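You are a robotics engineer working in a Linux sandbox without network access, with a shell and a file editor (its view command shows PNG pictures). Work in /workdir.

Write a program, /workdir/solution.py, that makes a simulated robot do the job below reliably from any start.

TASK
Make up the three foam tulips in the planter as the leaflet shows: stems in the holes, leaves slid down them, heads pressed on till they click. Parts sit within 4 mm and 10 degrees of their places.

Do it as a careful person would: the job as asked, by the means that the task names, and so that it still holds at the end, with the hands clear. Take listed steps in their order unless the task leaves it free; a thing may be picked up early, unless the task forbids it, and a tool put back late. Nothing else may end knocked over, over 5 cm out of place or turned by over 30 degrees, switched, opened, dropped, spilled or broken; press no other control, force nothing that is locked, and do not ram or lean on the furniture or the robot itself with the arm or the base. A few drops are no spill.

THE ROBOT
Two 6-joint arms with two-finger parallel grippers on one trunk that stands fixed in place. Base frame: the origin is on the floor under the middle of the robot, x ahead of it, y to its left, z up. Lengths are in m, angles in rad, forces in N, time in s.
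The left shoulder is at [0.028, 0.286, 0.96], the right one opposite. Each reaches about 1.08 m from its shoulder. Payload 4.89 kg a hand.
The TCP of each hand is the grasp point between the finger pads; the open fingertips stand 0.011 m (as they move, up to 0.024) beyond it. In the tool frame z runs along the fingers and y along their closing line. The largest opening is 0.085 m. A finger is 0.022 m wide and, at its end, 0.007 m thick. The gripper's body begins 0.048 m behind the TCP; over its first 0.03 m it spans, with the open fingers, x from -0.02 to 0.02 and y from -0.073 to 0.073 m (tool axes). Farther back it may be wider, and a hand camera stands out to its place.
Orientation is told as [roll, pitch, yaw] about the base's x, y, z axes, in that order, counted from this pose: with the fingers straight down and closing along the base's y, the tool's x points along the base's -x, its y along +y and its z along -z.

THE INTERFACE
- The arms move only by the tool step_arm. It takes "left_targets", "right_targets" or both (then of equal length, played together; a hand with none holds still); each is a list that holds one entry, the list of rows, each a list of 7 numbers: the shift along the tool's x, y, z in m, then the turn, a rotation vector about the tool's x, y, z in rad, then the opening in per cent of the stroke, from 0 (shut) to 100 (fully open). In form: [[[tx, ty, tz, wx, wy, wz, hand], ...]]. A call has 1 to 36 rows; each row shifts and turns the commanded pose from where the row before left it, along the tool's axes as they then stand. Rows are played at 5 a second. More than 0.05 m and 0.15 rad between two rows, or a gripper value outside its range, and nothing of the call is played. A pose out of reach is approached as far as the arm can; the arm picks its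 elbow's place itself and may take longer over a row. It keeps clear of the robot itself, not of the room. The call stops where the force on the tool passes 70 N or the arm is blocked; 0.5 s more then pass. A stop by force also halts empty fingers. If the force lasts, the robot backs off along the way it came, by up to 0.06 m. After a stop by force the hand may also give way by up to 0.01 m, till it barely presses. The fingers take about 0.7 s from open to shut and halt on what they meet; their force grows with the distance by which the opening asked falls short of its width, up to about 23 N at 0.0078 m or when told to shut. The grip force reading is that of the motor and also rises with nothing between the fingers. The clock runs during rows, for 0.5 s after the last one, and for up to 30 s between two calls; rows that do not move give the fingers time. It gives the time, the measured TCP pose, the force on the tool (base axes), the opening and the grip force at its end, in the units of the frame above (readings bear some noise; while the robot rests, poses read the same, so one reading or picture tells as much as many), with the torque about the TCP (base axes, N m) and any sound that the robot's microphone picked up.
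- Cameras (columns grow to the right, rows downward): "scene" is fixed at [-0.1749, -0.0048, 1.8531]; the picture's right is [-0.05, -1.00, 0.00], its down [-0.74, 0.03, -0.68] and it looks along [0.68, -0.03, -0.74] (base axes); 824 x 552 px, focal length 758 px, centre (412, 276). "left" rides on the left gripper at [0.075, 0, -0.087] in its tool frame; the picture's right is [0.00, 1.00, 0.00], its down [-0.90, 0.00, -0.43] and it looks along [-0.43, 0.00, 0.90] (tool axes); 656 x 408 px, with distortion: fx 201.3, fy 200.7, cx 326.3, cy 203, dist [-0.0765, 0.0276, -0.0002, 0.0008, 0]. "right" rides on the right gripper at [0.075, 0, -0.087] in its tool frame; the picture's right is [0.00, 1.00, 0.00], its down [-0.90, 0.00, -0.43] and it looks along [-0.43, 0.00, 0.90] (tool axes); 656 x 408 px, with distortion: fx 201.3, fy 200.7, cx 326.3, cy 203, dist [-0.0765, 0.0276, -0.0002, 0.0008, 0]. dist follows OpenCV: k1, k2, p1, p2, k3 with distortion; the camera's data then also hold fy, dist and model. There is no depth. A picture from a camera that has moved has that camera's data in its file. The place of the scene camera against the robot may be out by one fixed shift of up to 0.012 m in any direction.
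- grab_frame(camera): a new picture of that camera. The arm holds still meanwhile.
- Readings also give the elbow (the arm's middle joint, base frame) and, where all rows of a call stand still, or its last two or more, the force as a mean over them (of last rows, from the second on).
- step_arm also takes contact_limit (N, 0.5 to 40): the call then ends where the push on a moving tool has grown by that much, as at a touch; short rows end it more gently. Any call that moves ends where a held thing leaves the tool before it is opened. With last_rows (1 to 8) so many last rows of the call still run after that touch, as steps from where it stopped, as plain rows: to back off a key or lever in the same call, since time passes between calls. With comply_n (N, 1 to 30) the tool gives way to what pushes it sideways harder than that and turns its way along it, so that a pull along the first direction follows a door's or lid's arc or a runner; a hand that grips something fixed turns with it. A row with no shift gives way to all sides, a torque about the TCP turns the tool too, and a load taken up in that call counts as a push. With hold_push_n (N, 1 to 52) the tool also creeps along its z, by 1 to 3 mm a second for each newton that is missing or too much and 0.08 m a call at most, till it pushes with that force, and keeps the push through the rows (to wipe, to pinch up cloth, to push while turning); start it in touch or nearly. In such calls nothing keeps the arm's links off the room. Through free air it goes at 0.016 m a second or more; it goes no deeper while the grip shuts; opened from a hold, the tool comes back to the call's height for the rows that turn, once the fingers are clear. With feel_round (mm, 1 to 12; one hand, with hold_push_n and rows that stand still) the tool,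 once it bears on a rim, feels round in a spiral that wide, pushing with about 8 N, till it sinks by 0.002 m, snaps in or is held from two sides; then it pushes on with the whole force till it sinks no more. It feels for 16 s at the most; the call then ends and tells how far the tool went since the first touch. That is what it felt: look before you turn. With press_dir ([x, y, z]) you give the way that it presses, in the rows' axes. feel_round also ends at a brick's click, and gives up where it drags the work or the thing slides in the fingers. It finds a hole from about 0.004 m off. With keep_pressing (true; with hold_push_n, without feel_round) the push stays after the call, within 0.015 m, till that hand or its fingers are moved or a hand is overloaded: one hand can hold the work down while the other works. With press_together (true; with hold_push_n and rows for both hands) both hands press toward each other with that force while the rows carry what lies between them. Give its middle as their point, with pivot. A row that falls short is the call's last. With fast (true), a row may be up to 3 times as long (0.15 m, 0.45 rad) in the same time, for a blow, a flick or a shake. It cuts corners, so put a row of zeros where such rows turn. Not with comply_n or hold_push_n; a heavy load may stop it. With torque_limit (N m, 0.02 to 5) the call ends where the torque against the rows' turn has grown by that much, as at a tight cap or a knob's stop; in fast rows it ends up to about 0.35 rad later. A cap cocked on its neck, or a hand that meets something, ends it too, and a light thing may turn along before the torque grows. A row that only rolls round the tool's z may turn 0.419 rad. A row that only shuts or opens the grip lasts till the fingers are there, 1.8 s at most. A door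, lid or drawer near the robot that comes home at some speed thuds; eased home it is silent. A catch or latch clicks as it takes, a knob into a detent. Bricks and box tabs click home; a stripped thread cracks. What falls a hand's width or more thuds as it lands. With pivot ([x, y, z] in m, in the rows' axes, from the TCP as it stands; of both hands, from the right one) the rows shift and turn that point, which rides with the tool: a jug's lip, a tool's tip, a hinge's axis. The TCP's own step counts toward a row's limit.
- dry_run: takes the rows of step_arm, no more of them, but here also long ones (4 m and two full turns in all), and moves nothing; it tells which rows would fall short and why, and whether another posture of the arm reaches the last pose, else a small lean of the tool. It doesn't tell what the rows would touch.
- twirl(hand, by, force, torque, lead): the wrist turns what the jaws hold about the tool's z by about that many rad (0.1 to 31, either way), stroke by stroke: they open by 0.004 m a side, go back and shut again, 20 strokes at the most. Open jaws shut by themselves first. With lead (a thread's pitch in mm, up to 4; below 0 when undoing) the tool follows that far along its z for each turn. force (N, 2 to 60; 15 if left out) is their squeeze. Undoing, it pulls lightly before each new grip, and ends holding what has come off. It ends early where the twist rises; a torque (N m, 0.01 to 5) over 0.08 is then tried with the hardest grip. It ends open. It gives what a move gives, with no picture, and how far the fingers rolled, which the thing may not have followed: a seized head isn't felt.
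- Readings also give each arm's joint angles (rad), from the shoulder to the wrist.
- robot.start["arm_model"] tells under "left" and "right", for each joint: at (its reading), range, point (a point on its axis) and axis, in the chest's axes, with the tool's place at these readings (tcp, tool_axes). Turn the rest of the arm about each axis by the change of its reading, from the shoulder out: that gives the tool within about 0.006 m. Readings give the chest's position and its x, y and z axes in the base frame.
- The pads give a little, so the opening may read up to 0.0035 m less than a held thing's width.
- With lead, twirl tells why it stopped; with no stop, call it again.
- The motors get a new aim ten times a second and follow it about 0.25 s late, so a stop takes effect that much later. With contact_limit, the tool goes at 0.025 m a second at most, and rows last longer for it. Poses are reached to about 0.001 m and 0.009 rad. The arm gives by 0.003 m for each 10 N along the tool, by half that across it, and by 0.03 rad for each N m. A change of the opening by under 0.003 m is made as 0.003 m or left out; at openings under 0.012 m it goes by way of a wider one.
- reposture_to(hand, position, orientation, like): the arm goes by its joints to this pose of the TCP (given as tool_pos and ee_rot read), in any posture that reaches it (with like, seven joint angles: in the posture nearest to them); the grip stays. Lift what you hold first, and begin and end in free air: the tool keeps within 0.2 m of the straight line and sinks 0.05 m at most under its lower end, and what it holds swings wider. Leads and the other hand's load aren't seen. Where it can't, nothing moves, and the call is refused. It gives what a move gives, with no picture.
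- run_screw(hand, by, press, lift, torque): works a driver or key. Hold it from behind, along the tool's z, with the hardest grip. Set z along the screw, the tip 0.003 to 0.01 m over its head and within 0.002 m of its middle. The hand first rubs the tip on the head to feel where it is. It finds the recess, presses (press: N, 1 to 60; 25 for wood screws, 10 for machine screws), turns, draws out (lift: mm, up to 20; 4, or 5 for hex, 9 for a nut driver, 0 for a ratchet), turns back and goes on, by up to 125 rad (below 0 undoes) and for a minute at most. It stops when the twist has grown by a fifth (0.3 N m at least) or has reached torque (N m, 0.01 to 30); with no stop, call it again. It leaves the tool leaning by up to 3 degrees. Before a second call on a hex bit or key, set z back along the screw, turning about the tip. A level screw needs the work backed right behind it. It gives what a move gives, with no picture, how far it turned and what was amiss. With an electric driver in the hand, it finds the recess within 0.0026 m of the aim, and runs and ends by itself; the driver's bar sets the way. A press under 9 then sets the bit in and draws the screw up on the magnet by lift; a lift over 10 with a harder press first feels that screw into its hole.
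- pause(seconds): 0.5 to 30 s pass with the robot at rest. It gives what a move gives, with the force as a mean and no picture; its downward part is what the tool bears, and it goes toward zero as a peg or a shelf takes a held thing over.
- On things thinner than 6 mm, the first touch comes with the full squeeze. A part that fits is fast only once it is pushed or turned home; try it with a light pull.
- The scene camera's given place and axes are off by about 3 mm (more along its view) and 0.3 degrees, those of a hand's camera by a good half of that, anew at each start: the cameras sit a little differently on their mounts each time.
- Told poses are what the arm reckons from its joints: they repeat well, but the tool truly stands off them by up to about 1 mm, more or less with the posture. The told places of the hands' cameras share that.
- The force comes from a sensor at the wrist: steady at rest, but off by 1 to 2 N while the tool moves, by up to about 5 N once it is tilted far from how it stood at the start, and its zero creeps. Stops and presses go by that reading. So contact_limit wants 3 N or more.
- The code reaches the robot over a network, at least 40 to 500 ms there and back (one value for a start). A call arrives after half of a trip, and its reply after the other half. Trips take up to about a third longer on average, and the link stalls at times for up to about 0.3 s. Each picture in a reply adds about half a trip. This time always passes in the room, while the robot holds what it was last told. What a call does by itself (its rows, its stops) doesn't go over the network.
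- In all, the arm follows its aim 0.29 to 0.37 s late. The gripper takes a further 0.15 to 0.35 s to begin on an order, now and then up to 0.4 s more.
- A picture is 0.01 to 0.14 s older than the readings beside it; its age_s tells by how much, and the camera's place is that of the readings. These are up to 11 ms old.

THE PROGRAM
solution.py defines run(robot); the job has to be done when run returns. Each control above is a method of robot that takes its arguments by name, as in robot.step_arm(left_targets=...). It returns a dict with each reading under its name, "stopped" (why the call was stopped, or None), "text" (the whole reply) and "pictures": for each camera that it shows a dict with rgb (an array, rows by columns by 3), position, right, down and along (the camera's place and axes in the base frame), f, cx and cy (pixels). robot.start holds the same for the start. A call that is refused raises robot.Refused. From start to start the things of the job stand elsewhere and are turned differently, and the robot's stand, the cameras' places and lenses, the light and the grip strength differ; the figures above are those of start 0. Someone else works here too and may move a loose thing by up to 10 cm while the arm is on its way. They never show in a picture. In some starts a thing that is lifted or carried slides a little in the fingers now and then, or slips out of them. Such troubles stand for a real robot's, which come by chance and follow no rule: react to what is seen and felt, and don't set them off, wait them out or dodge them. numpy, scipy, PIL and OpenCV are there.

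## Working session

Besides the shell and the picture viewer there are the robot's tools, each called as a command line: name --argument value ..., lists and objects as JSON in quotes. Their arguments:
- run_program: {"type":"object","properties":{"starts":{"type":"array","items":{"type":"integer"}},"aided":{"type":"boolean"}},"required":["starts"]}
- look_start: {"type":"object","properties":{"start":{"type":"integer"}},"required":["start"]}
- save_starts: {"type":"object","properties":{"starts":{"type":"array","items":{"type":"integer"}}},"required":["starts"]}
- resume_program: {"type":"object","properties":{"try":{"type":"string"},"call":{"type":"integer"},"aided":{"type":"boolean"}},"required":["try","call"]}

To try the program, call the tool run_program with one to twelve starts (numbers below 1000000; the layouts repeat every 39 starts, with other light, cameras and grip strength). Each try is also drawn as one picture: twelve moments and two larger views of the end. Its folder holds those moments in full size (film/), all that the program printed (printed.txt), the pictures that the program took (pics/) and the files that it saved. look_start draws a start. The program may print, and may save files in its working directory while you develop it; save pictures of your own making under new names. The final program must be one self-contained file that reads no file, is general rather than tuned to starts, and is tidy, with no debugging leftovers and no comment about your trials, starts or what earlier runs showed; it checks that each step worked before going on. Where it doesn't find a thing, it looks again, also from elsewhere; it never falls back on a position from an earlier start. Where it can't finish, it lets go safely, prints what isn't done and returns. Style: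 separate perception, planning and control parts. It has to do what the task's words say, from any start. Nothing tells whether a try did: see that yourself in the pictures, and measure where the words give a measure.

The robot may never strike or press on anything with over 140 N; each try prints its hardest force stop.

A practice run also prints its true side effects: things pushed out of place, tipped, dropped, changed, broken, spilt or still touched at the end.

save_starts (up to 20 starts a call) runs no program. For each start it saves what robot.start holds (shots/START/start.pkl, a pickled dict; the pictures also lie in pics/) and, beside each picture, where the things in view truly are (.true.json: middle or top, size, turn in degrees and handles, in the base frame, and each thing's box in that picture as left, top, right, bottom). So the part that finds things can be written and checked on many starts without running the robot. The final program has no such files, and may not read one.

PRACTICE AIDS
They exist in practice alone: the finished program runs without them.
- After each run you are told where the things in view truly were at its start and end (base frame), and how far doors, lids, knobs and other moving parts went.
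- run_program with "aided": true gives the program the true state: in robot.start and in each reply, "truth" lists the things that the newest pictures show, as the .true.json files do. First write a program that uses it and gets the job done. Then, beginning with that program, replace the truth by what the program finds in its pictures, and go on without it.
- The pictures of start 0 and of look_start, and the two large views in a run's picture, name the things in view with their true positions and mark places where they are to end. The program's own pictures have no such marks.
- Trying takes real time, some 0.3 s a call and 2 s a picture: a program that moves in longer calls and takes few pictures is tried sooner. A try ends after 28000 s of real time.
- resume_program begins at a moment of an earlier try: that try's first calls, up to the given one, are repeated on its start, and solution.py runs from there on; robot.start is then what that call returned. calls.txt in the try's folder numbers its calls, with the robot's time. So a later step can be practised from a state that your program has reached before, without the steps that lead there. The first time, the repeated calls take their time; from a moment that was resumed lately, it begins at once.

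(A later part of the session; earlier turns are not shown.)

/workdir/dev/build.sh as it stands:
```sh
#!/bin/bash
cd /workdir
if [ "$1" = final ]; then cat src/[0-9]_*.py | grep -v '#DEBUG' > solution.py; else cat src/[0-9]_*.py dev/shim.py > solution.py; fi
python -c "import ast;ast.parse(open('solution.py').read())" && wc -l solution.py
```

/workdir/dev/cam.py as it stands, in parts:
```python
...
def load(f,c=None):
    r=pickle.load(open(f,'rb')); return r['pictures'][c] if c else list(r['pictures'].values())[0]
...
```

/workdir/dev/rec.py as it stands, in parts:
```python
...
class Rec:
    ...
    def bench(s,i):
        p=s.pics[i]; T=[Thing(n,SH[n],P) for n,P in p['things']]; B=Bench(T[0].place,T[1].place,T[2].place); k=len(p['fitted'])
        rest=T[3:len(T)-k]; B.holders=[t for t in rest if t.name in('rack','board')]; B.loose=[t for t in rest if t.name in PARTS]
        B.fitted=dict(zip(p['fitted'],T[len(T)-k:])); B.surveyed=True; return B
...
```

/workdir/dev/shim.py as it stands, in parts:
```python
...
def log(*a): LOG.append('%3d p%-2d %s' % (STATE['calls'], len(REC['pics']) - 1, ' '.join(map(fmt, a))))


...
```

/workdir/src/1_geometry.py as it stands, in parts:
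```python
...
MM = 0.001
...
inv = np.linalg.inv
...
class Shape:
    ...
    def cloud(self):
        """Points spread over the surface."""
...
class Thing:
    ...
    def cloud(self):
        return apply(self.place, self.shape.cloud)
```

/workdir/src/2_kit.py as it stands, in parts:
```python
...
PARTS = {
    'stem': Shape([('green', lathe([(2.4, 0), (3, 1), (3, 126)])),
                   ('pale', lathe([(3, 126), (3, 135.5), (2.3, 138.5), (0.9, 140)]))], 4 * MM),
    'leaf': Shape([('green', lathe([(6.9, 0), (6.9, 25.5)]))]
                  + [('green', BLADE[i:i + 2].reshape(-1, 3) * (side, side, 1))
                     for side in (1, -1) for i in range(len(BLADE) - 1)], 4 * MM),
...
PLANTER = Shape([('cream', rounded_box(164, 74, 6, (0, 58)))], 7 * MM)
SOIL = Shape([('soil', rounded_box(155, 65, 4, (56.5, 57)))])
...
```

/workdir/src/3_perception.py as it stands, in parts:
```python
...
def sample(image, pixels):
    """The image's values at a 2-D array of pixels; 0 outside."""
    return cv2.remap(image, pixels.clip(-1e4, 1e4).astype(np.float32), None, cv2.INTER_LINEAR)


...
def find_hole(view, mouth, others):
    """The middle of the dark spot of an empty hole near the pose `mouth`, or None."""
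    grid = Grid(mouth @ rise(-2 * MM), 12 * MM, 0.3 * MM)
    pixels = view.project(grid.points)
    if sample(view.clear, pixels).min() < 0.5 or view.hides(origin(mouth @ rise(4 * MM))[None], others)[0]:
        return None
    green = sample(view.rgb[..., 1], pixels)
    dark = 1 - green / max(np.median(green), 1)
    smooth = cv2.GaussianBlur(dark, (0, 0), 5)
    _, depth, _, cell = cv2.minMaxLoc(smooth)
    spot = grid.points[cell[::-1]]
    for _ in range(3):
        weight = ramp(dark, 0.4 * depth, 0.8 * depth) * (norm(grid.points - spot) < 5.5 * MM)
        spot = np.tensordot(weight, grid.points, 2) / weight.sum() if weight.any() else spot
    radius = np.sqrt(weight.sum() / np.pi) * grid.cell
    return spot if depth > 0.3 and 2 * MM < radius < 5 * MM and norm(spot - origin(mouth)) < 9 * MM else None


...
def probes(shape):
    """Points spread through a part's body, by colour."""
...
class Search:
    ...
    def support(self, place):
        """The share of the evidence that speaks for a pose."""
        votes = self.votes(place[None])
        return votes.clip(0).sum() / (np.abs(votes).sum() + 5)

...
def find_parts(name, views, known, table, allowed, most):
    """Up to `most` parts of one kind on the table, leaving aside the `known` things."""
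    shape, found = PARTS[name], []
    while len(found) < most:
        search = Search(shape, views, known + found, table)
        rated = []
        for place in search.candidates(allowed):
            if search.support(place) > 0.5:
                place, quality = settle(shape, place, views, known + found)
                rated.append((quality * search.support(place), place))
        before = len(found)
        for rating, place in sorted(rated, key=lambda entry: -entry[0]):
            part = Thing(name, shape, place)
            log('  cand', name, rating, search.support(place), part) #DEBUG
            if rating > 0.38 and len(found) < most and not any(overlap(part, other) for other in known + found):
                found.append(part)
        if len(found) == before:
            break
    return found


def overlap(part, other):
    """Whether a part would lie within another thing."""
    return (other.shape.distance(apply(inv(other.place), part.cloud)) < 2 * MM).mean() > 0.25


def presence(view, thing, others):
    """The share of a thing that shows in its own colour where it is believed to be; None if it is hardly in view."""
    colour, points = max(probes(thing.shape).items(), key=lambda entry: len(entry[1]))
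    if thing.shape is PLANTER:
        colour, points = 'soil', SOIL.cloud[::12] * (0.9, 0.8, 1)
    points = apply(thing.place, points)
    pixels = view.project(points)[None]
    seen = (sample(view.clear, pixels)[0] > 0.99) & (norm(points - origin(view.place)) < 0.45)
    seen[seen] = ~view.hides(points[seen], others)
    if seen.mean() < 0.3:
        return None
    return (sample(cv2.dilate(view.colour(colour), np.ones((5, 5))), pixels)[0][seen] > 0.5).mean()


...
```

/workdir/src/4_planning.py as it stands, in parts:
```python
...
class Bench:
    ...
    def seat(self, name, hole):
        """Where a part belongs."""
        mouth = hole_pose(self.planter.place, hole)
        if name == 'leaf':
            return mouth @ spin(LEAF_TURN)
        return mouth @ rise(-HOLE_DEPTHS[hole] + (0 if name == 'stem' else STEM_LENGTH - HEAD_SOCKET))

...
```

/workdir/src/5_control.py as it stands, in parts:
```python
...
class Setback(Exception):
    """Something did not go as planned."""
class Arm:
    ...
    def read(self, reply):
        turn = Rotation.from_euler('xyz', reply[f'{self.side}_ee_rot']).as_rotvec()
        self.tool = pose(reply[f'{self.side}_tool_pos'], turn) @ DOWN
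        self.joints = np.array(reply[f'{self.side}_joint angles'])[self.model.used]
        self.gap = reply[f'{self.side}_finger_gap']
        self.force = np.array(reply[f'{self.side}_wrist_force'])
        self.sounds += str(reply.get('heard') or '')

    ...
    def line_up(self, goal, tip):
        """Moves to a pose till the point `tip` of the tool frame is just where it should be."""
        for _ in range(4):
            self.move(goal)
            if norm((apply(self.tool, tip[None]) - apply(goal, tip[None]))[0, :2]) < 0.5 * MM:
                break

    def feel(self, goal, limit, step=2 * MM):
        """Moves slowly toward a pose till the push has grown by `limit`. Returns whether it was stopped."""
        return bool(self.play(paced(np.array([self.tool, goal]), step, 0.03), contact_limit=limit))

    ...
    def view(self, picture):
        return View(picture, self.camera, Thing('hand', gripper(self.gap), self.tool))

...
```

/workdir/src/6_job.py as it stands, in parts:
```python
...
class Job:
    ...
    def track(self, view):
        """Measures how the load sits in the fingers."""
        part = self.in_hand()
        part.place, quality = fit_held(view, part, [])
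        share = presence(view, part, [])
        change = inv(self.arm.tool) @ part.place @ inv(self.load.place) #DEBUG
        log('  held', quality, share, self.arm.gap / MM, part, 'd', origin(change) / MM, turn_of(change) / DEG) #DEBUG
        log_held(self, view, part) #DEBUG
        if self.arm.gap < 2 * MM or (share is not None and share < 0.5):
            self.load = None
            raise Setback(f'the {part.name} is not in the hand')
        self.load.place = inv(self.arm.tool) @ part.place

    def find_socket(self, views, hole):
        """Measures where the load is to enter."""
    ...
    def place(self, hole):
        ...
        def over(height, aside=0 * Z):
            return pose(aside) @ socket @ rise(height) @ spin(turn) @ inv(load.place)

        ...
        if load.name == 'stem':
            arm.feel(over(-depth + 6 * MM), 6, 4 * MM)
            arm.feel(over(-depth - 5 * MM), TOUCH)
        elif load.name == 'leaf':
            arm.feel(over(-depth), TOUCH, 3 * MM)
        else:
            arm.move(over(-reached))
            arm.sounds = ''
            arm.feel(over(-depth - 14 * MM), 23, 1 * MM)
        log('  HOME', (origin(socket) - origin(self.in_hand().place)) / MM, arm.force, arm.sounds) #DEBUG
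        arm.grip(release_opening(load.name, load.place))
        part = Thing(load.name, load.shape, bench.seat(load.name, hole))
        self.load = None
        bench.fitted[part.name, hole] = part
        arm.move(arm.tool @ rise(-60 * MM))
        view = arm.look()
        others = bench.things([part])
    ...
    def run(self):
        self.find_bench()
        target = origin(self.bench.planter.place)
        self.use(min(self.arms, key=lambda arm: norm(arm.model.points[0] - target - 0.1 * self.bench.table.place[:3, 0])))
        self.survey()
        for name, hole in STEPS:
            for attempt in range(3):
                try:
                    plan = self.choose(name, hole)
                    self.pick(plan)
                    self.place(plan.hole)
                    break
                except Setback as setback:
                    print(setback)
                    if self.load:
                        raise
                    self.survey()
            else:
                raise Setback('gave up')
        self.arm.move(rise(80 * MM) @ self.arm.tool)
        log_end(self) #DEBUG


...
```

```bash
cd /workdir; python - <<'E'
p='src/3_perception.py'; s=open(p).read()
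s=s.replace('''    colour, points = max(probes(thing.shape).items(), key=lambda entry: len(entry[1]))
    if thing.shape is PLANTER:
        colour, points = 'soil', SOIL.cloud[::12] * (0.9, 0.8, 1)
''','''    colours, points = list(probes(thing.shape)), max(probes(thing.shape).values(), key=len)
    if thing.shape is PLANTER:
        colours, points = ['soil'], SOIL.cloud[::12] * (0.9, 0.8, 1)
''')
s=s.replace('''    return (sample(cv2.dilate(view.colour(colour), np.ones((5, 5))), pixels)[0][seen] > 0.5).mean()''','''    fits = cv2.dilate(np.max([view.colour(colour) for colour in colours], axis=0), np.ones((5, 5)))
    return (sample(fits, pixels)[0][seen] > 0.5).mean()''')
s=s.replace("            log('  cand', name, rating, search.support(place), part) #DEBUG\n","            if rating > 0.25 and not any(overlap(part, other) for other in found): log('  cand', name, rating, search.support(place), part) #DEBUG\n")
open(p,'w').write(s)
p='src/6_job.py'; s=open(p).read()
s=s.replace("arm.feel(over(-depth - 14 * MM), 23, 1 * MM)","arm.feel(over(-depth - 30 * MM), 23, 1.25 * MM)")
s=s.replace("""        self.load.place = inv(self.arm.tool) @ part.place

""","""        self.load.place = inv(self.arm.tool) @ part.place

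""")
s=s.replace("""            for attempt in range(3):
                try:""","""            for attempt in range(2):
                try:""").replace("""            else:
                raise Setback('gave up')
""","""            else:
                self.bench.fitted.setdefault((name, hole), Thing(name, PARTS[name], self.bench.seat(name, hole)))
""").replace("""                    print(setback)
""","""                    print(setback)
                    log('SETBACK', setback) #DEBUG
""")
open(p,'w').write(s)
p='src/5_control.py'; s=open(p).read()
s=s.replace("for _ in range(4):","for _ in range(3):").replace("< 0.5 * MM:","< 0.6 * MM:")
open(p,'w').write(s)
E
dev/build.sh
```

```text
1540 solution.py
```

run_program --starts '[1,2,3,4,6,7,8,9]' --aided true

```text
start 1: the program ran to its end; ended at 434 s after 216 calls; force stops 0; side effects: none; picture: runs/011_start1/film.png
truly, at the start (base frame, m): tulip planter middle [0.688, -0.157, 0.749], turned -143.0 degrees; tulip stem middle [0.844, -0.397, 0.796], turned -58.0 degrees; tulip stem middle [0.897, -0.364, 0.796], turned -58.0 degrees; tulip stem middle [0.949, -0.33, 0.796], turned -58.0 degrees; tulip leaf sleeve middle [0.643, 0.126, 0.757], turned -9.0 degrees; tulip leaf sleeve middle [0.448, 0.016, 0.757], turned -148.0 degrees; tulip leaf sleeve middle [0.546, 0.158, 0.757], turned -11.0 degrees; tulip head middle [0.544, -0.111, 0.76], turned 111.0 degrees; tulip head middle [0.763, -0.282, 0.75], turned 9.0 degrees; tulip head middle [0.754, -0.379, 0.75], turned -91.0 degrees; leaf board middle [0.542, -0.01, 0.733], turned -45.0 degrees; flower board middle [0.616, -0.084, 0.73], turned -45.0 degrees; stem rack middle [0.895, -0.363, 0.736], turned -58.0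 degrees
truly, at the end (base frame, m): tulip planter middle [0.688, -0.157, 0.749], turned -143.0 degrees; tulip stem middle [0.729, -0.128, 0.798], turned -43.0 degrees; tulip stem middle [0.649, -0.187, 0.798], turned -54.0 degrees; tulip stem middle [0.689, -0.158, 0.818], turned -53.0 degrees; tulip leaf sleeve middle [0.648, -0.187, 0.813], turned 97.0 degrees; tulip leaf sleeve middle [0.688, -0.157, 0.813], turned 99.0 degrees; tulip leaf sleeve middle [0.728, -0.127, 0.813], turned -83.0 degrees; tulip head middle [0.729, -0.129, 0.885], turned 82.0 degrees; tulip head middle [0.691, -0.16, 0.904], turned -5.0 degrees; tulip head middle [0.65, -0.188, 0.885], turned -82.0 degrees; leaflet middle [0.89, -0.059, 0.853], turned -46.0 degrees; flower board middle [0.616, -0.084, 0.73], turned -45.0 degrees; leaf board middle [0.542, -0.01, 0.733], turned -45.0 degrees; stem rack middle [0.895, -0.364, 0.736], turned -57.0 degrees
the stem is no longer where it was

start 2: the program ran to its end; ended at 497 s after 259 calls; force stops 0; side effects: none; picture: runs/011_start2/film.png
truly, at the start (base frame, m): tulip planter middle [0.705, -0.179, 0.749], turned -167.0 degrees; tulip stem middle [0.813, -0.386, 0.796], turned -54.0 degrees; tulip stem middle [0.864, -0.35, 0.796], turned -54.0 degrees; tulip stem middle [0.914, -0.314, 0.796], turned -54.0 degrees; tulip leaf sleeve middle [0.64, 0.151, 0.767], turned -17.0 degrees; tulip leaf sleeve middle [0.597, 0.084, 0.767], turned 96.0 degrees; tulip leaf sleeve middle [0.427, 0.018, 0.757], turned -167.0 degrees; tulip head middle [0.632, -0.087, 0.75], turned 156.0 degrees; tulip head middle [0.471, 0.169, 0.75], turned -1.0 degrees; tulip head middle [0.794, -0.277, 0.75], turned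 54.0 degrees; leaf board middle [0.595, 0.117, 0.733], turned -44.0 degrees; flower board middle [0.581, -0.049, 0.73], turned -45.0 degrees; stem rack middle [0.862, -0.349, 0.736], turned -54.0 degrees; leaflet middle [0.865, -0.036, 0.853], turned -46.0 degrees
truly, at the end (base frame, m): tulip planter middle [0.705, -0.179, 0.749], turned -167.0 degrees; tulip stem middle [0.657, -0.19, 0.798], turned -37.0 degrees; tulip stem middle [0.755, -0.168, 0.798], turned -41.0 degrees; tulip stem middle [0.706, -0.178, 0.818], turned -41.0 degrees; tulip leaf sleeve middle [0.754, -0.167, 0.813], turned -100.0 degrees; tulip leaf sleeve middle [0.656, -0.19, 0.813], turned -105.0 degrees; tulip leaf sleeve middle [0.706, -0.178, 0.813], turned -108.0 degrees; tulip head middle [0.756, -0.168, 0.884], turned 150.0 degrees; tulip head middle [0.707, -0.178, 0.904], turned -36.0 degrees; tulip head middle [0.658, -0.19, 0.884], turned 72.0 degrees; leaflet middle [0.865, -0.036, 0.853], turned -46.0 degrees; flower board middle [0.581, -0.049, 0.73], turned -45.0 degrees; stem rack middle [0.862, -0.349, 0.736], turned -54.0 degrees; leaf board middle [0.594, 0.116, 0.733], turned -44.0 degrees
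the stem is no longer where it was
the right arm did not get through: None
no white can be reached

start 3: the program ran to its end; ended at 367 s after 215 calls; force stops 0; side effects: none; picture: runs/011_start3/film.png
truly, at the start (base frame, m): tulip planter middle [0.75, -0.096, 0.749], turned -44.0 degrees; tulip stem middle [0.802, -0.266, 0.796], turned -54.0 degrees; tulip stem middle [0.852, -0.229, 0.796], turned -54.0 degrees; tulip stem middle [0.902, -0.193, 0.796], turned -54.0 degrees; tulip leaf sleeve middle [0.681, -0.191, 0.757], turned -23.0 degrees; tulip leaf sleeve middle [0.456, 0.064, 0.767], turned 91.0 degrees; tulip leaf sleeve middle [0.422, 0.12, 0.757], turned 35.0 degrees; tulip head middle [0.633, -0.043, 0.737], turned -145.0 degrees; tulip head middle [0.746, -0.221, 0.75], turned -138.0 degrees; tulip head middle [0.621, -0.11, 0.75], turned -164.0 degrees; leaf board middle [0.535, 0.102, 0.733], turned -45.0 degrees; flower board middle [0.594, 0.018, 0.73], turned -38.0 degrees; leaflet middle [0.863, 0.047, 0.853], turned -44.0 degrees; stem rack middle [0.85, -0.229, 0.736], turned -54.0 degrees
truly, at the end (base frame, m): tulip planter middle [0.75, -0.096, 0.749], turned -44.0 degrees; tulip stem middle [0.715, -0.06, 0.798], turned -28.0 degrees; tulip stem middle [0.786, -0.13, 0.798], turned -47.0 degrees; tulip stem middle [0.751, -0.097, 0.818], turned -51.0 degrees; tulip leaf sleeve middle [0.751, -0.096, 0.813], turned 19.0 degrees; tulip leaf sleeve middle [0.715, -0.06, 0.813], turned 21.0 degrees; tulip leaf sleeve middle [0.786, -0.13, 0.813], turned 22.0 degrees; tulip head middle [0.633, -0.043, 0.737], turned -145.0 degrees; tulip head middle [0.751, -0.098, 0.904], turned -134.0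 degrees; tulip head middle [0.784, -0.129, 0.884], turned -178.0 degrees; leaflet middle [0.863, 0.047, 0.853], turned -44.0 degrees; stem rack middle [0.85, -0.229, 0.736], turned -54.0 degrees; flower board middle [0.594, 0.018, 0.73], turned -38.0 degrees; leaf board middle [0.535, 0.102, 0.733], turned -45.0 degrees
the stem is no longer where it was
no pink can be reached
no pink can be reached

start 4: the program ran to its end; ended at 250 s after 127 calls; force stops 0; side effects: leaves is still touched; picture: runs/011_start4/film.png
truly, at the start (base frame, m): tulip planter middle [0.817, -0.151, 0.749], turned -47.0 degrees; tulip stem middle [0.878, -0.345, 0.796], turned -47.0 degrees; tulip stem middle [0.924, -0.303, 0.796], turned -47.0 degrees; tulip stem middle [0.969, -0.261, 0.796], turned -47.0 degrees; tulip leaf sleeve middle [0.782, -0.247, 0.757], turned -178.0 degrees; tulip leaf sleeve middle [0.478, 0.053, 0.757], turned -113.0 degrees; tulip leaf sleeve middle [0.519, 0.141, 0.757], turned -141.0 degrees; tulip head middle [0.651, -0.16, 0.75], turned -88.0 degrees; tulip head middle [0.702, -0.201, 0.75], turned 97.0 degrees; tulip head middle [0.707, 0.098, 0.75], turned 14.0 degrees; leaf board middle [0.577, 0.026, 0.733], turned -45.0 degrees; flower board middle [0.651, -0.049, 0.73], turned -45.0 degrees; stem rack middle [0.922, -0.302, 0.736], turned -47.0 degrees
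truly, at the end (base frame, m): tulip planter middle [0.817, -0.151, 0.749], turned -47.0 degrees; tulip stem middle [0.783, -0.114, 0.797], turned -32.0 degrees; tulip stem middle [0.851, -0.187, 0.798], turned -46.0 degrees; tulip stem middle [0.815, -0.15, 0.818], turned -37.0 degrees; tulip leaf sleeve middle [0.782, -0.247, 0.757], turned -178.0 degrees; tulip leaf sleeve middle [0.782, -0.112, 0.905], turned -159.0 degrees; tulip leaf sleeve middle [0.816, -0.151, 0.813], turned -164.0 degrees; tulip head middle [0.651, -0.16, 0.75], turned -88.0 degrees; tulip head middle [0.702, -0.201, 0.75], turned 97.0 degrees; tulip head middle [0.707, 0.098, 0.75], turned 14.0 degrees; leaflet middle [0.967, -0.056, 0.853], turned -45.0 degrees; flower board middle [0.651, -0.049, 0.73], turned -45.0 degrees; stem rack middle [0.922, -0.303, 0.736], turned -47.0 degrees; leaf board middle [0.577, 0.026, 0.733], turned -45.0 degrees
the stem is no longer where it was
the right arm did not get through: None
EXC Setback('the right arm did not get through: None')

start 6: the program ran to its end; ended at 341 s after 170 calls; force stops 0; side effects: head pink is still touched; picture: runs/011_start6/film.png
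truly, at the start (base frame, m): tulip planter middle [0.732, -0.158, 0.749], turned -146.0 degrees; tulip stem middle [0.784, -0.279, 0.796], turned -61.0 degrees; tulip stem middle [0.838, -0.249, 0.796], turned -61.0 degrees; tulip stem middle [0.892, -0.219, 0.796], turned -61.0 degrees; tulip leaf sleeve middle [0.648, -0.119, 0.757], turned 25.0 degrees; tulip leaf sleeve middle [0.601, 0.11, 0.767], turned 4.0 degrees; tulip leaf sleeve middle [0.554, 0.212, 0.757], turned 108.0 degrees; tulip head middle [0.464, 0.181, 0.75], turned -93.0 degrees; tulip head middle [0.664, 0.012, 0.76], turned 111.0 degrees; tulip head middle [0.596, -0.029, 0.76], turned -29.0 degrees; leaf board middle [0.551, 0.079, 0.733], turned -44.0 degrees; flower board middle [0.614, -0.018, 0.73], turned -38.0 degrees; stem rack middle [0.837, -0.248, 0.736], turned -61.0 degrees
truly, at the end (base frame, m): tulip planter middle [0.732, -0.158, 0.749], turned -146.0 degrees; tulip stem middle [0.773, -0.13, 0.798], turned -41.0 degrees; tulip stem middle [0.691, -0.186, 0.798], turned -58.0 degrees; tulip stem middle [0.732, -0.158, 0.818], turned -55.0 degrees; tulip leaf sleeve middle [0.648, -0.119, 0.757], turned 25.0 degrees; tulip leaf sleeve middle [0.772, -0.13, 0.813], turned 74.0 degrees; tulip leaf sleeve middle [0.732, -0.158, 0.813], turned 93.0 degrees; tulip head middle [0.462, 0.182, 0.783], turned -95.0 degrees; tulip head middle [0.664, 0.012, 0.76], turned 111.0 degrees; tulip head middle [0.596, -0.029, 0.76], turned -29.0 degrees; leaf board middle [0.563, 0.083, 0.733], turned -46.0 degrees; flower board middle [0.614, -0.018, 0.73], turned -38.0 degrees
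the stem is no longer where it was
no leaf can be reached
no leaf can be reached
the right arm did not get through: stopped in row 3 (right hand): the held thing left the tool; the commanded pose is now the measured one
EXC Setback('the right arm did not get through: stopped in row 3 (right hand): the held thing left the tool; the commanded pose is now the measured one')

start 7: the program ran to its end; ended at 408 s after 229 calls; force stops 0; side effects: none; picture: runs/011_start7/film.png
truly, at the start (base frame, m): tulip planter middle [0.731, -0.062, 0.749], turned -51.0 degrees; tulip stem middle [0.802, -0.301, 0.796], turned -40.0 degrees; tulip stem middle [0.842, -0.253, 0.796], turned -40.0 degrees; tulip stem middle [0.882, -0.206, 0.796], turned -40.0 degrees; tulip leaf sleeve middle [0.429, 0.147, 0.757], turned -81.0 degrees; tulip leaf sleeve middle [0.595, -0.099, 0.757], turned 137.0 degrees; tulip leaf sleeve middle [0.549, 0.209, 0.729], turned 161.0 degrees; tulip head middle [0.74, -0.204, 0.75], turned -23.0 degrees; tulip head middle [0.547, 0.292, 0.75], turned -104.0 degrees; tulip head middle [0.67, -0.14, 0.75], turned 89.0 degrees; leaf board middle [0.515, 0.084, 0.733], turned -44.0 degrees; stem rack middle [0.84, -0.253, 0.736], turned -40.0 degrees; flower board middle [0.581, 0.022, 0.73], turned -45.0 degrees; leaflet middle [0.852, 0.048, 0.853], turned -47.0 degrees
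truly, at the end (base frame, m): tulip planter middle [0.731, -0.062, 0.749], turned -51.0 degrees; tulip stem middle [0.764, -0.101, 0.798], turned -30.0 degrees; tulip stem middle [0.7, -0.022, 0.798], turned -16.0 degrees; tulip stem middle [0.732, -0.062, 0.818], turned -30.0 degrees; tulip leaf sleeve middle [0.731, -0.062, 0.813], turned -165.0 degrees; tulip leaf sleeve middle [0.7, -0.023, 0.813], turned -170.0 degrees; tulip leaf sleeve middle [0.763, -0.101, 0.813], turned -155.0 degrees; tulip head middle [0.702, -0.021, 0.885], turned 8.0 degrees; tulip head middle [0.733, -0.062, 0.905], turned -97.0 degrees; tulip head middle [0.765, -0.1, 0.885], turned 84.0 degrees; leaflet middle [0.852, 0.048, 0.853], turned -47.0 degrees; flower board middle [0.581, 0.022, 0.73], turned -45.0 degrees; stem rack middle [0.84, -0.252, 0.736], turned -40.0 degrees; leaf board middle [0.515, 0.084, 0.733], turned -44.0 degrees
the stem is no longer where it was
the leaf is no longer where it was

start 8: the program ran to its end; ended at 355 s after 207 calls; force stops 0; side effects: none; picture: runs/011_start8/film.png
truly, at the start (base frame, m): tulip planter middle [0.677, -0.146, 0.749], turned -79.0 degrees; tulip stem middle [0.838, -0.389, 0.796], turned -25.0 degrees; tulip stem middle [0.864, -0.333, 0.796], turned -25.0 degrees; tulip stem middle [0.891, -0.276, 0.796], turned -25.0 degrees; tulip leaf sleeve middle [0.402, 0.051, 0.757], turned -30.0 degrees; tulip leaf sleeve middle [0.524, 0.211, 0.757], turned 22.0 degrees; tulip leaf sleeve middle [0.512, 0.0, 0.767], turned 132.0 degrees; tulip head middle [0.627, 0.153, 0.75], turned 69.0 degrees; tulip head middle [0.817, -0.233, 0.75], turned -72.0 degrees; tulip head middle [0.607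, 0.026, 0.76], turned 118.0 degrees; leaf board middle [0.506, 0.026, 0.733], turned -45.0 degrees; flower board middle [0.581, -0.049, 0.73], turned -45.0 degrees; stem rack middle [0.863, -0.333, 0.736], turned -25.0 degrees; leaflet middle [0.843, -0.002, 0.853], turned -45.0 degrees
truly, at the end (base frame, m): tulip planter middle [0.677, -0.146, 0.749], turned -79.0 degrees; tulip stem middle [0.668, -0.097, 0.798], turned 1.0 degrees; tulip stem middle [0.686, -0.195, 0.798], turned -14.0 degrees; tulip stem middle [0.676, -0.144, 0.818], turned -16.0 degrees; tulip leaf sleeve middle [0.676, -0.146, 0.813], turned -17.0 degrees; tulip leaf sleeve middle [0.668, -0.097, 0.813], turned -17.0 degrees; tulip leaf sleeve middle [0.686, -0.195, 0.813], turned -18.0 degrees; tulip head middle [0.67, -0.097, 0.884], turned 48.0 degrees; tulip head middle [0.675, -0.141, 0.904], turned -69.0 degrees; tulip head middle [0.687, -0.193, 0.884], turned 94.0 degrees; leaflet middle [0.843, -0.002, 0.853], turned -45.0 degrees; flower board middle [0.581, -0.049, 0.73], turned -45.0 degrees; leaf board middle [0.506, 0.026, 0.733], turned -45.0 degrees; stem rack middle [0.865, -0.332, 0.736], turned -25.0 degrees

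start 9: the program ran to its end; ended at 522 s after 266 calls; force stops 0; side effects: none; picture: runs/011_start9/film.png
truly, at the start (base frame, m): tulip planter middle [0.764, -0.195, 0.749], turned -29.0 degrees; tulip stem middle [0.82, -0.373, 0.796], turned -40.0 degrees; tulip stem middle [0.859, -0.325, 0.796], turned -40.0 degrees; tulip stem middle [0.899, -0.277, 0.796], turned -40.0 degrees; tulip leaf sleeve middle [0.431, 0.036, 0.757], turned 94.0 degrees; tulip leaf sleeve middle [0.527, 0.089, 0.757], turned -130.0 degrees; tulip leaf sleeve middle [0.638, 0.106, 0.757], turned -109.0 degrees; tulip head middle [0.679, -0.068, 0.76], turned 40.0 degrees; tulip head middle [0.676, -0.265, 0.75], turned -75.0 degrees; tulip head middle [0.562, -0.18, 0.75], turned 155.0 degrees; leaf board middle [0.542, -0.01, 0.733], turned -45.0 degrees; flower board middle [0.616, -0.084, 0.73], turned -45.0 degrees; stem rack middle [0.858, -0.325, 0.736], turned -40.0 degrees; leaflet middle [0.876, -0.059, 0.853], turned -45.0 degrees
truly, at the end (base frame, m): tulip planter middle [0.764, -0.195, 0.749], turned -29.0 degrees; tulip stem middle [0.809, -0.22, 0.798], turned -28.0 degrees; tulip stem middle [0.721, -0.171, 0.798], turned -29.0 degrees; tulip stem middle [0.765, -0.196, 0.818], turned -22.0 degrees; tulip leaf sleeve middle [0.721, -0.171, 0.813], turned 33.0 degrees; tulip leaf sleeve middle [0.764, -0.195, 0.813], turned -147.0 degrees; tulip leaf sleeve middle [0.638, 0.106, 0.757], turned -109.0 degrees; tulip head middle [0.723, -0.171, 0.884], turned 32.0 degrees; tulip head middle [0.767, -0.197, 0.904], turned -99.0 degrees; tulip head middle [0.81, -0.221, 0.884], turned 151.0 degrees; leaflet middle [0.876,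 -0.059, 0.853], turned -45.0 degrees; stem rack middle [0.857, -0.323, 0.736], turned -40.0 degrees; flower board middle [0.616, -0.084, 0.73], turned -45.0 degrees; leaf board middle [0.542, -0.01, 0.733], turned -45.0 degrees
the stem is no longer where it was
no leaf can be reached
no leaf can be reached
the right arm did not get through: None
no pink can be reached
the right arm did not get through: None
no white can be reached
```

```bash
cd /workdir/runs; for s in 1 2 3 4 6 7 8 9; do echo "== $s"; grep -B1 'SETBACK' 011_start$s/log.txt | grep -v '^--\|stock' | cut -c1-190; grep 'planter 0.* \[.*\] \[' 011_start$s/log.txt; grep 'planter <' 011_start$s/log.txt; done
```

```text
== 1
 23 p12   refit 0.53 0.52 <stem e[0.1 -1.2 -0.1] t0.9/1.0>
 23 p12 SETBACK the stem is no longer where it was
 20 p11 planter 0.66 4 27 0.09 0.01 [0.5 0.7 -0.5] [0.0 0.3 0.1]
 20 p11 planter <planter e[-1.4 -1.5 -0.3] t0.0/0.0 y-0.3>
== 2
 22 p12   refit 0.59 0.44 <stem e[-0.2 0.4 -0.5] t0.9/1.0>
 22 p12 SETBACK the stem is no longer where it was
198 p56     mv 5  e [-0.4 0.1 -10.2] 0.53 F [0.1 -0.3 0.0] gap 46.70 0.10 t 385.40  
198 p56 SETBACK the right arm did not get through: None
209 p61 SETBACK no white can be reached
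 19 p11 planter 0.59 4 27 0.14 0.00 [1.7 -0.1 -2.2] [-0.0 0.0 0.1]
 19 p11 planter <planter e[-0.6 1.1 0.2] t0.0/0.0 y-0.1>
== 3
 22 p12   refit 0.62 0.56 <stem e[-1.6 -0.4 -0.1] t1.3/1.0>
 22 p12 SETBACK the stem is no longer where it was
152 p47   DONE 0.77 1.00 <leaf e[-1.0 0.6 1.2] t0.6/0.0 y0.3> off [-0.1 0.3 0.2] [-0.3 0.5 1.9]
152 p47 SETBACK no pink can be reached
163 p52 SETBACK no pink can be reached
 19 p11 planter 0.79 4 27 0.11 0.06 [1.6 -0.6 3.4] [-0.1 0.2 0.0]
 19 p11 planter <planter e[-1.2 0.6 0.6] t0.0/0.0 y0.3>
== 4
 22 p12   refit 0.58 0.56 <stem e[1.3 0.2 -0.5] t1.6/1.0>
 22 p12 SETBACK the stem is no longer where it was
127 p41     mv 3  e [1.1 0.9 14.4] 0.56 F [-0.4 0.0 25.2] gap 14.50 30.90 t 249.70  
127 p41 SETBACK the right arm did not get through: None
 19 p11 planter 0.93 4 27 0.17 0.06 [0.6 2.0 2.7] [-0.1 -0.0 -0.0]
 19 p11 planter <planter e[0.1 0.7 0.2] t0.0/0.0 y-0.2>
== 6
 23 p12   refit 0.57 0.56 <stem e[-0.7 0.7 0.3] t1.1/1.0>
 23 p12 SETBACK the stem is no longer where it was
141 p43   DONE 0.79 1.00 <leaf e[-1.4 1.3 0.6] t0.9/0.0 y2.6> off [-0.1 -0.1 -0.0] [0.8 0.4 -21.4]
141 p43 SETBACK no leaf can be reached
152 p48 SETBACK no leaf can be reached
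170 p54     mv 5  e [0.1 0.0 -14.5] 0.00 F [0.3 -0.1 -0.3] gap 30.00 2.00 t 341.10 stopped in row 3 (right hand): the held thing left the tool; the commanded pose is now the measured one 
170 p54 SETBACK the right arm did not get through: stopped in row 3 (right hand): the held thing left the tool; the commanded pose is now the measured one
 20 p11 planter 0.79 4 27 0.14 0.01 [-0.6 1.1 0.5] [0.1 0.0 -0.2]
 20 p11 planter <planter e[-2.2 1.4 0.1] t0.0/0.0 y0.1>
== 7
 41 p17   refit 0.66 0.59 <stem e[1.6 -0.1 -0.2] t1.2/1.0>
 41 p17 SETBACK the stem is no longer where it was
133 p43   refit 0.00 0.00 <leaf e[-115.2 -64.9 -36.2] t108.3/0.0 y-64.6>
133 p43 SETBACK the leaf is no longer where it was
 19 p11 planter 0.92 4 27 0.13 0.06 [-1.4 -1.1 -0.2] [-0.1 -0.2 0.1]
 19 p11 planter <planter e[0.9 0.5 0.3] t0.0/0.0 y-0.0>
== 8
 19 p11 planter 0.93 4 27 0.08 0.04 [1.7 0.4 1.3] [0.1 0.1 -0.0]
 19 p11 planter <planter e[-0.2 0.8 0.2] t0.0/0.0 y-0.4>
== 9
 22 p12   refit 0.64 0.59 <stem e[0.9 0.9 -0.3] t1.3/1.0>
 22 p12 SETBACK the stem is no longer where it was
133 p42   DONE 0.86 1.00 <leaf e[-0.0 1.2 2.0] t0.6/0.0 y1.3> off [0.2 0.1 1.4] [0.6 -0.0 -1.2]
133 p42 SETBACK no leaf can be reached
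144 p47 SETBACK no leaf can be reached
178 p57     mv 5  e [-1.7 0.1 -13.2] 0.57 F [-0.1 -0.1 0.1] gap 46.60 0.20 t 351.10  
178 p57 SETBACK the right arm did not get through: None
189 p62 SETBACK no pink can be reached
220 p71     mv 5  e [-1.5 0.2 -13.3] 1.10 F [-0.1 -0.4 0.2] gap 47.40 0.00 t 437.30  
220 p71 SETBACK the right arm did not get through: None
231 p76 SETBACK no white can be reached
 19 p11 planter 0.87 4 27 0.10 0.05 [1.3 1.1 0.6] [-0.0 -0.2 -0.1]
 19 p11 planter <planter e[0.5 1.4 0.1] t0.0/0.0 y0.4>
```

```bash
cd /workdir/runs; grep -h ENTER 011_start*/log.txt | awk '{print $4,$5}' | sort | uniq -c; grep 'ENTER.*True' 011_start*/log.txt; for s in 1 2 7 8 9; do echo "== $s"; grep -A3 'mv [0-9]* 23' 011_start$s/log.txt | grep -v '^--' | sed 's/stopped in row \([0-9]*\).*tool got/STOP\1/' | cut -c1-130; done | head -60; grep -h 'DONE.*leaf' 011_start*/log.txt | cut -c10-140
```

```text
      1 -2.50 True
     60 0 False
      5 0 True
      1 2.50 True
      1 5 False
011_start1/log.txt: 90 p31   ENTER 0 True 6.23 [-0.4 0.5 -0.7]
011_start2/log.txt:235 p70   ENTER 0 True 1.77 [-0.3 0.0 1.9]
011_start2/log.txt:239 p71   ENTER 0 True 2.54 [0.0 0.0 0.4]
011_start2/log.txt:243 p72   ENTER 2.50 True 2.69 [0.1 0.6 0.2]
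011_start2/log.txt:248 p73   ENTER -2.50 True 3.91 [-0.2 0.6 1.9]
011_start6/log.txt: 52 p21   ENTER 0 True -0.26 [0.4 0.3 0.4]
011_start9/log.txt:169 p56   ENTER 0 True -0.29 [0.2 -0.7 1.8]
== 1
172 p52     mv 27 23 e [1.3 0.5 6.3] 0.63 F [0.4 0.5 12.3] gap 34.80 15.30 t 350.70  
172 p52   HOME [-1.8 -0.7 37.7] [0.4 0.5 12.3] 
173 p52     mv 2  e [0.1 0.1 0.9] 0.13 F [0.7 0.4 0.0] gap 47.30 0.00 t 353.20  
174 p52     mv 5  e [-0.8 -0.6 -6.5] 0.52 F [0.8 0.2 -0.5] gap 47.30 0.20 t 355.10  
191 p57     mv 27 23 e [2.2 1.3 6.9] 0.24 F [1.0 -0.1 12.8] gap 34.80 15.80 t 388.70  
191 p57   HOME [-2.4 -1.3 37.1] [1.0 -0.1 12.8] 
192 p57     mv 2  e [-0.2 0.2 0.7] 0.16 F [1.0 0.4 0.1] gap 47.30 0.10 t 391.20  
193 p57     mv 5  e [-1.0 -0.4 -6.5] 0.31 F [1.1 0.2 0.1] gap 47.30 0.00 t 393.10  
211 p62     mv 27 23 e [0.6 1.6 7.2] 0.95 F [1.6 0.3 11.7] gap 35.20 14.70 t 427.20  snap
211 p62   HOME [-1.2 -1.8 36.8] [1.6 0.3 11.7] snap
212 p62     mv 2  e [0.1 -0.2 -0.7] 0.00 F [1.4 0.1 0.3] gap 47.50 0.00 t 429.50  
213 p62     mv 5  e [-0.6 -0.1 -6.1] 0.46 F [0.9 0.3 -0.1] gap 47.50 0.30 t 431.40  
== 2
176 p51     mv 27 23 e [1.1 0.6 26.5] 0.66 F [-0.4 0.2 1.5] gap 34.50 22.80 t 341.50 STOP17 snap
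176 p51   HOME [-1.5 -0.9 17.5] [-0.4 0.2 1.5] snap
177 p51     mv 2  e [-0.6 -0.2 0.1] 0.52 F [-0.3 -0.1 0.4] gap 46.70 0.00 t 343.30  
178 p51     mv 5  e [-0.8 0.3 -0.2] 0.00 F [-0.4 -0.1 0.2] gap 46.70 0.00 t 345.20  
196 p56     mv 28 23 e [0.7 1.2 8.2] 0.55 F [0.1 -0.6 20.1] gap 36.00 36.10 t 381.30  snap
196 p56   HOME [-0.9 -1.4 35.8] [0.1 -0.6 20.1] snap
197 p56     mv 2  e [-0.2 0.1 1.2] 0.11 F [-0.3 -0.5 0.9] gap 46.70 0.00 t 383.60  
198 p56     mv 5  e [-0.4 0.1 -10.2] 0.53 F [0.1 -0.3 0.0] gap 46.70 0.10 t 385.40  
254 p74     mv 27 23 e [1.5 0.7 21.1] 0.27 F [-0.5 -0.5 2.3] gap 33.30 20.90 t 489.90 STOP22 
254 p74   HOME [-1.6 -0.6 22.9] [-0.5 -0.5 2.3] 
255 p74     mv 2  e [-0.9 -0.7 0.0] 0.06 F [-0.1 -0.4 0.7] gap 46.70 0.10 t 491.60  
256 p74     mv 5  e [-0.6 0.5 -0.2] 0.00 F [0.5 -0.1 0.4] gap 46.70 0.10 t 493.60  
== 7
184 p57     mv 27 23 e [0.7 1.3 7.4] 0.50 F [0.3 -0.5 11.9] gap 34.80 14.70 t 329.50  
184 p57   HOME [-1.0 -1.5 36.6] [0.3 -0.5 11.9] 
185 p57     mv 2  e [-0.1 0.3 0.9] 0.00 F [0.7 -0.7 -1.2] gap 47.20 0.10 t 331.80  
186 p57     mv 5  e [-0.3 -0.3 -8.1] 0.00 F [0.7 -0.1 -0.7] gap 47.20 0.00 t 333.50  
204 p62     mv 27 23 e [-0.7 -0.4 4.1] 0.16 F [0.7 0.0 6.4] gap 32.40 6.50 t 365.40  
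204 p62   HOME [0.7 0.3 39.9] [0.7 0.0 6.4] 
205 p62     mv 2  e [0.1 0.0 0.3] 0.13 F [0.6 -0.7 1.9] gap 46.80 0.10 t 367.20  
206 p62     mv 5  e [-0.7 -0.6 -4.2] 0.00 F [0.0 -0.4 -1.0] gap 46.80 0.10 t 368.90  
224 p67     mv 27 23 e [0.1 1.4 6.8] 0.46 F [0.9 -0.4 10.5] gap 34.80 13.80 t 402.20  
224 p67   HOME [-0.4 -1.4 37.2] [0.9 -0.4 10.5] 
225 p67     mv 2  e [-0.1 -0.2 -0.4] 0.00 F [0.8 -0.5 -0.5] gap 47.20 0.00 t 404.10  
226 p67     mv 5  e [-0.2 -0.2 -5.4] 0.00 F [0.4 -0.6 -1.1] gap 47.20 0.10 t 405.80  
== 8
162 p45     mv 27 23 e [1.5 1.1 31.0] 0.75 F [1.6 1.5 2.1] gap 34.40 20.60 t 284.70 STOP14 snap
162 p45   HOME [-1.9 -1.4 13.0] [1.6 1.5 2.1] snap
163 p45     mv 2  e [-1.4 -0.6 -1.1] 0.41 F [-0.7 0.0 -0.3] gap 46.60 0.10 t 286.20  
164 p45     mv 5  e [0.3 -0.3 -0.2] 0.11 F [-0.2 -0.5 -1.2] gap 46.60 0.00 t 287.90  
181 p50     mv 27 23 e [1.4 0.7 28.2] 0.92 F [1.5 0.9 1.4] gap 34.40 19.40 t 316.10 STOP16 snap
181 p50   HOME [-2.1 -0.6 15.8] [1.5 0.9 1.4] snap
182 p50     mv 2  e [-1.6 -0.8 -1.1] 0.98 F [0.0 0.8 -0.6] gap 46.60 0.00 t 317.60  
183 p50     mv 5  e [-0.5 0.3 0.6] 0.00 F [-0.4 -0.2 -0.4] gap 46.60 0.00 t 319.20  
202 p55     mv 27 23 e [0.6 0.9 25.6] 0.45 F [-1.2 0.2 1.2] gap 34.40 21.50 t 349.30 STOP18 snap
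202 p55   HOME [-0.9 -1.0 18.3] [-1.2 0.2 1.2] snap
203 p55     mv 2  e [-0.9 -0.6 0.1] 0.00 F [-0.4 -0.4 0.0] gap 46.60 0.10 t 350.80  
204 p55     mv 5  e [0.2 -0.4 -0.5] 0.00 F [-0.5 0.0 -0.2] gap 46.60 0.10 t 352.50  
== 9
176 p57     mv 27 23 e [2.5 0.0 11.5] 0.83 F [0.0 -1.2 22.4] gap 35.90 21.30 t 346.70  snap
176 p57   HOME [-3.0 0.2 32.5] [0.0 -1.2 22.4] snap
177 p57     mv 2  e [-0.3 0.1 1.3] 0.08 F [-0.1 -0.3 0.4] gap 46.60 0.10 t 349.20  
178 p57     mv 5  e [-1.7 0.1 -13.2] 0.57 F [-0.1 -0.1 0.1] gap 46.60 0.20 t 351.10  
218 p71     mv 27 23 e [0.9 0.5 12.0] 0.82 F [-0.9 0.1 21.1] gap 35.50 21.40 t 432.70  snap
218 p71   HOME [-1.4 -0.7 32.0] [-0.9 0.1 21.1] snap
219 p71     mv 2  e [1.3 -1.0 1.9] 0.49 F [-0.3 -0.2 0.0] gap 47.40 0.00 t 435.40  
 DONE 0.85 1.00 <leaf e[-1.0 -1.9 0.6] t0.6/0.0 y0.5> off [0.2 0.1 0.4] [-0.4 0.5 -1.2]
 DONE 0.83 1.00 <leaf e[-0.7 -1.7 0.3] t0.2/0.0 y-0.2> off [0.0 -0.3 0.1] [0.2 0.1 -3.9]
 DONE 0.81 1.00 <leaf e[-1.0 -2.0 0.7] t1.0/0.0 y0.6> off [0.1 0.2 0.5] [-0.3 1.0 -3.1]
 DONE 0.83 0.97 <leaf e[-0.3 0.6 0.7] t0.5/0.0 y0.6> off [0.1 0.2 -0.0] [-0.3 0.4 -4.3]
 DONE 0.78 1.00 <leaf e[-0.2 0.5 0.1] t0.5/0.0 y0.1> off [0.1 0.1 -0.6] [-0.2 0.4 -1.8]
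 DONE 0.81 1.00 <leaf e[-1.0 1.3 2.1] t0.4/0.0 y1.0> off [0.2 0.0 1.4] [0.2 -0.3 3.1]
 DONE 0.75 1.00 <leaf e[-1.5 -0.2 1.7] t1.1/0.0 y-0.0> off [0.0 0.0 0.6] [0.2 1.0 -0.3]
 DONE 0.85 1.00 <leaf e[-3.6 0.0 3.0] t1.7/0.0 y-2.0> off [0.0 0.6 1.9] [-1.0 -1.4 -1.4]
 DONE 0.77 1.00 <leaf e[-1.0 0.6 1.2] t0.6/0.0 y0.3> off [-0.1 0.3 0.2] [-0.3 0.5 1.9]
 DONE 0.76 0.97 <leaf e[1.2 0.7 0.7] t0.2/0.0 y-0.1> off [-0.0 0.0 -0.0] [0.1 0.2 -0.8]
 DONE 0.90 1.00 <leaf e[-1.4 1.4 1.0] t0.7/0.0 y0.9> off [0.0 0.4 0.4] [-0.6 0.2 -4.1]
 DONE 0.79 1.00 <leaf e[-1.4 1.3 0.6] t0.9/0.0 y2.6> off [-0.1 -0.1 -0.0] [0.8 0.4 -21.4]
 DONE 0.80 1.00 <leaf e[1.2 0.2 1.2] t0.2/0.0 y0.6> off [0.1 -0.2 0.4] [0.2 0.1 2.6]
 DONE 0.85 0.97 <leaf e[0.1 0.6 2.4] t0.7/0.0 y0.9> off [0.2 0.1 1.7] [0.1 0.7 -2.1]
 DONE 0.73 1.00 <leaf e[-0.1 0.7 1.7] t0.6/0.0 y-8.4> off [-0.0 0.2 1.0] [0.1 -0.6 3.7]
 DONE 0.88 1.00 <leaf e[0.1 1.0 0.5] t0.3/0.0 y-0.2> off [0.1 0.2 -0.2] [-0.1 0.3 -1.8]
 DONE 0.85 1.00 <leaf e[0.2 0.8 1.2] t0.9/0.0 y0.2> off [0.1 0.0 0.5] [0.0 0.9 -1.4]
 DONE 0.86 1.00 <leaf e[1.3 0.6 1.0] t0.4/0.0 y-0.0> off [0.1 -0.0 0.3] [-0.1 0.4 -2.6]
 DONE 0.79 1.00 <leaf e[0.1 1.7 0.4] t0.4/0.0 y-0.2> off [-0.1 -0.6 -0.2] [0.4 0.2 -1.6]
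 DONE 0.86 1.00 <leaf e[-0.0 1.2 2.0] t0.6/0.0 y1.3> off [0.2 0.1 1.4] [0.6 -0.0 -1.2]
```

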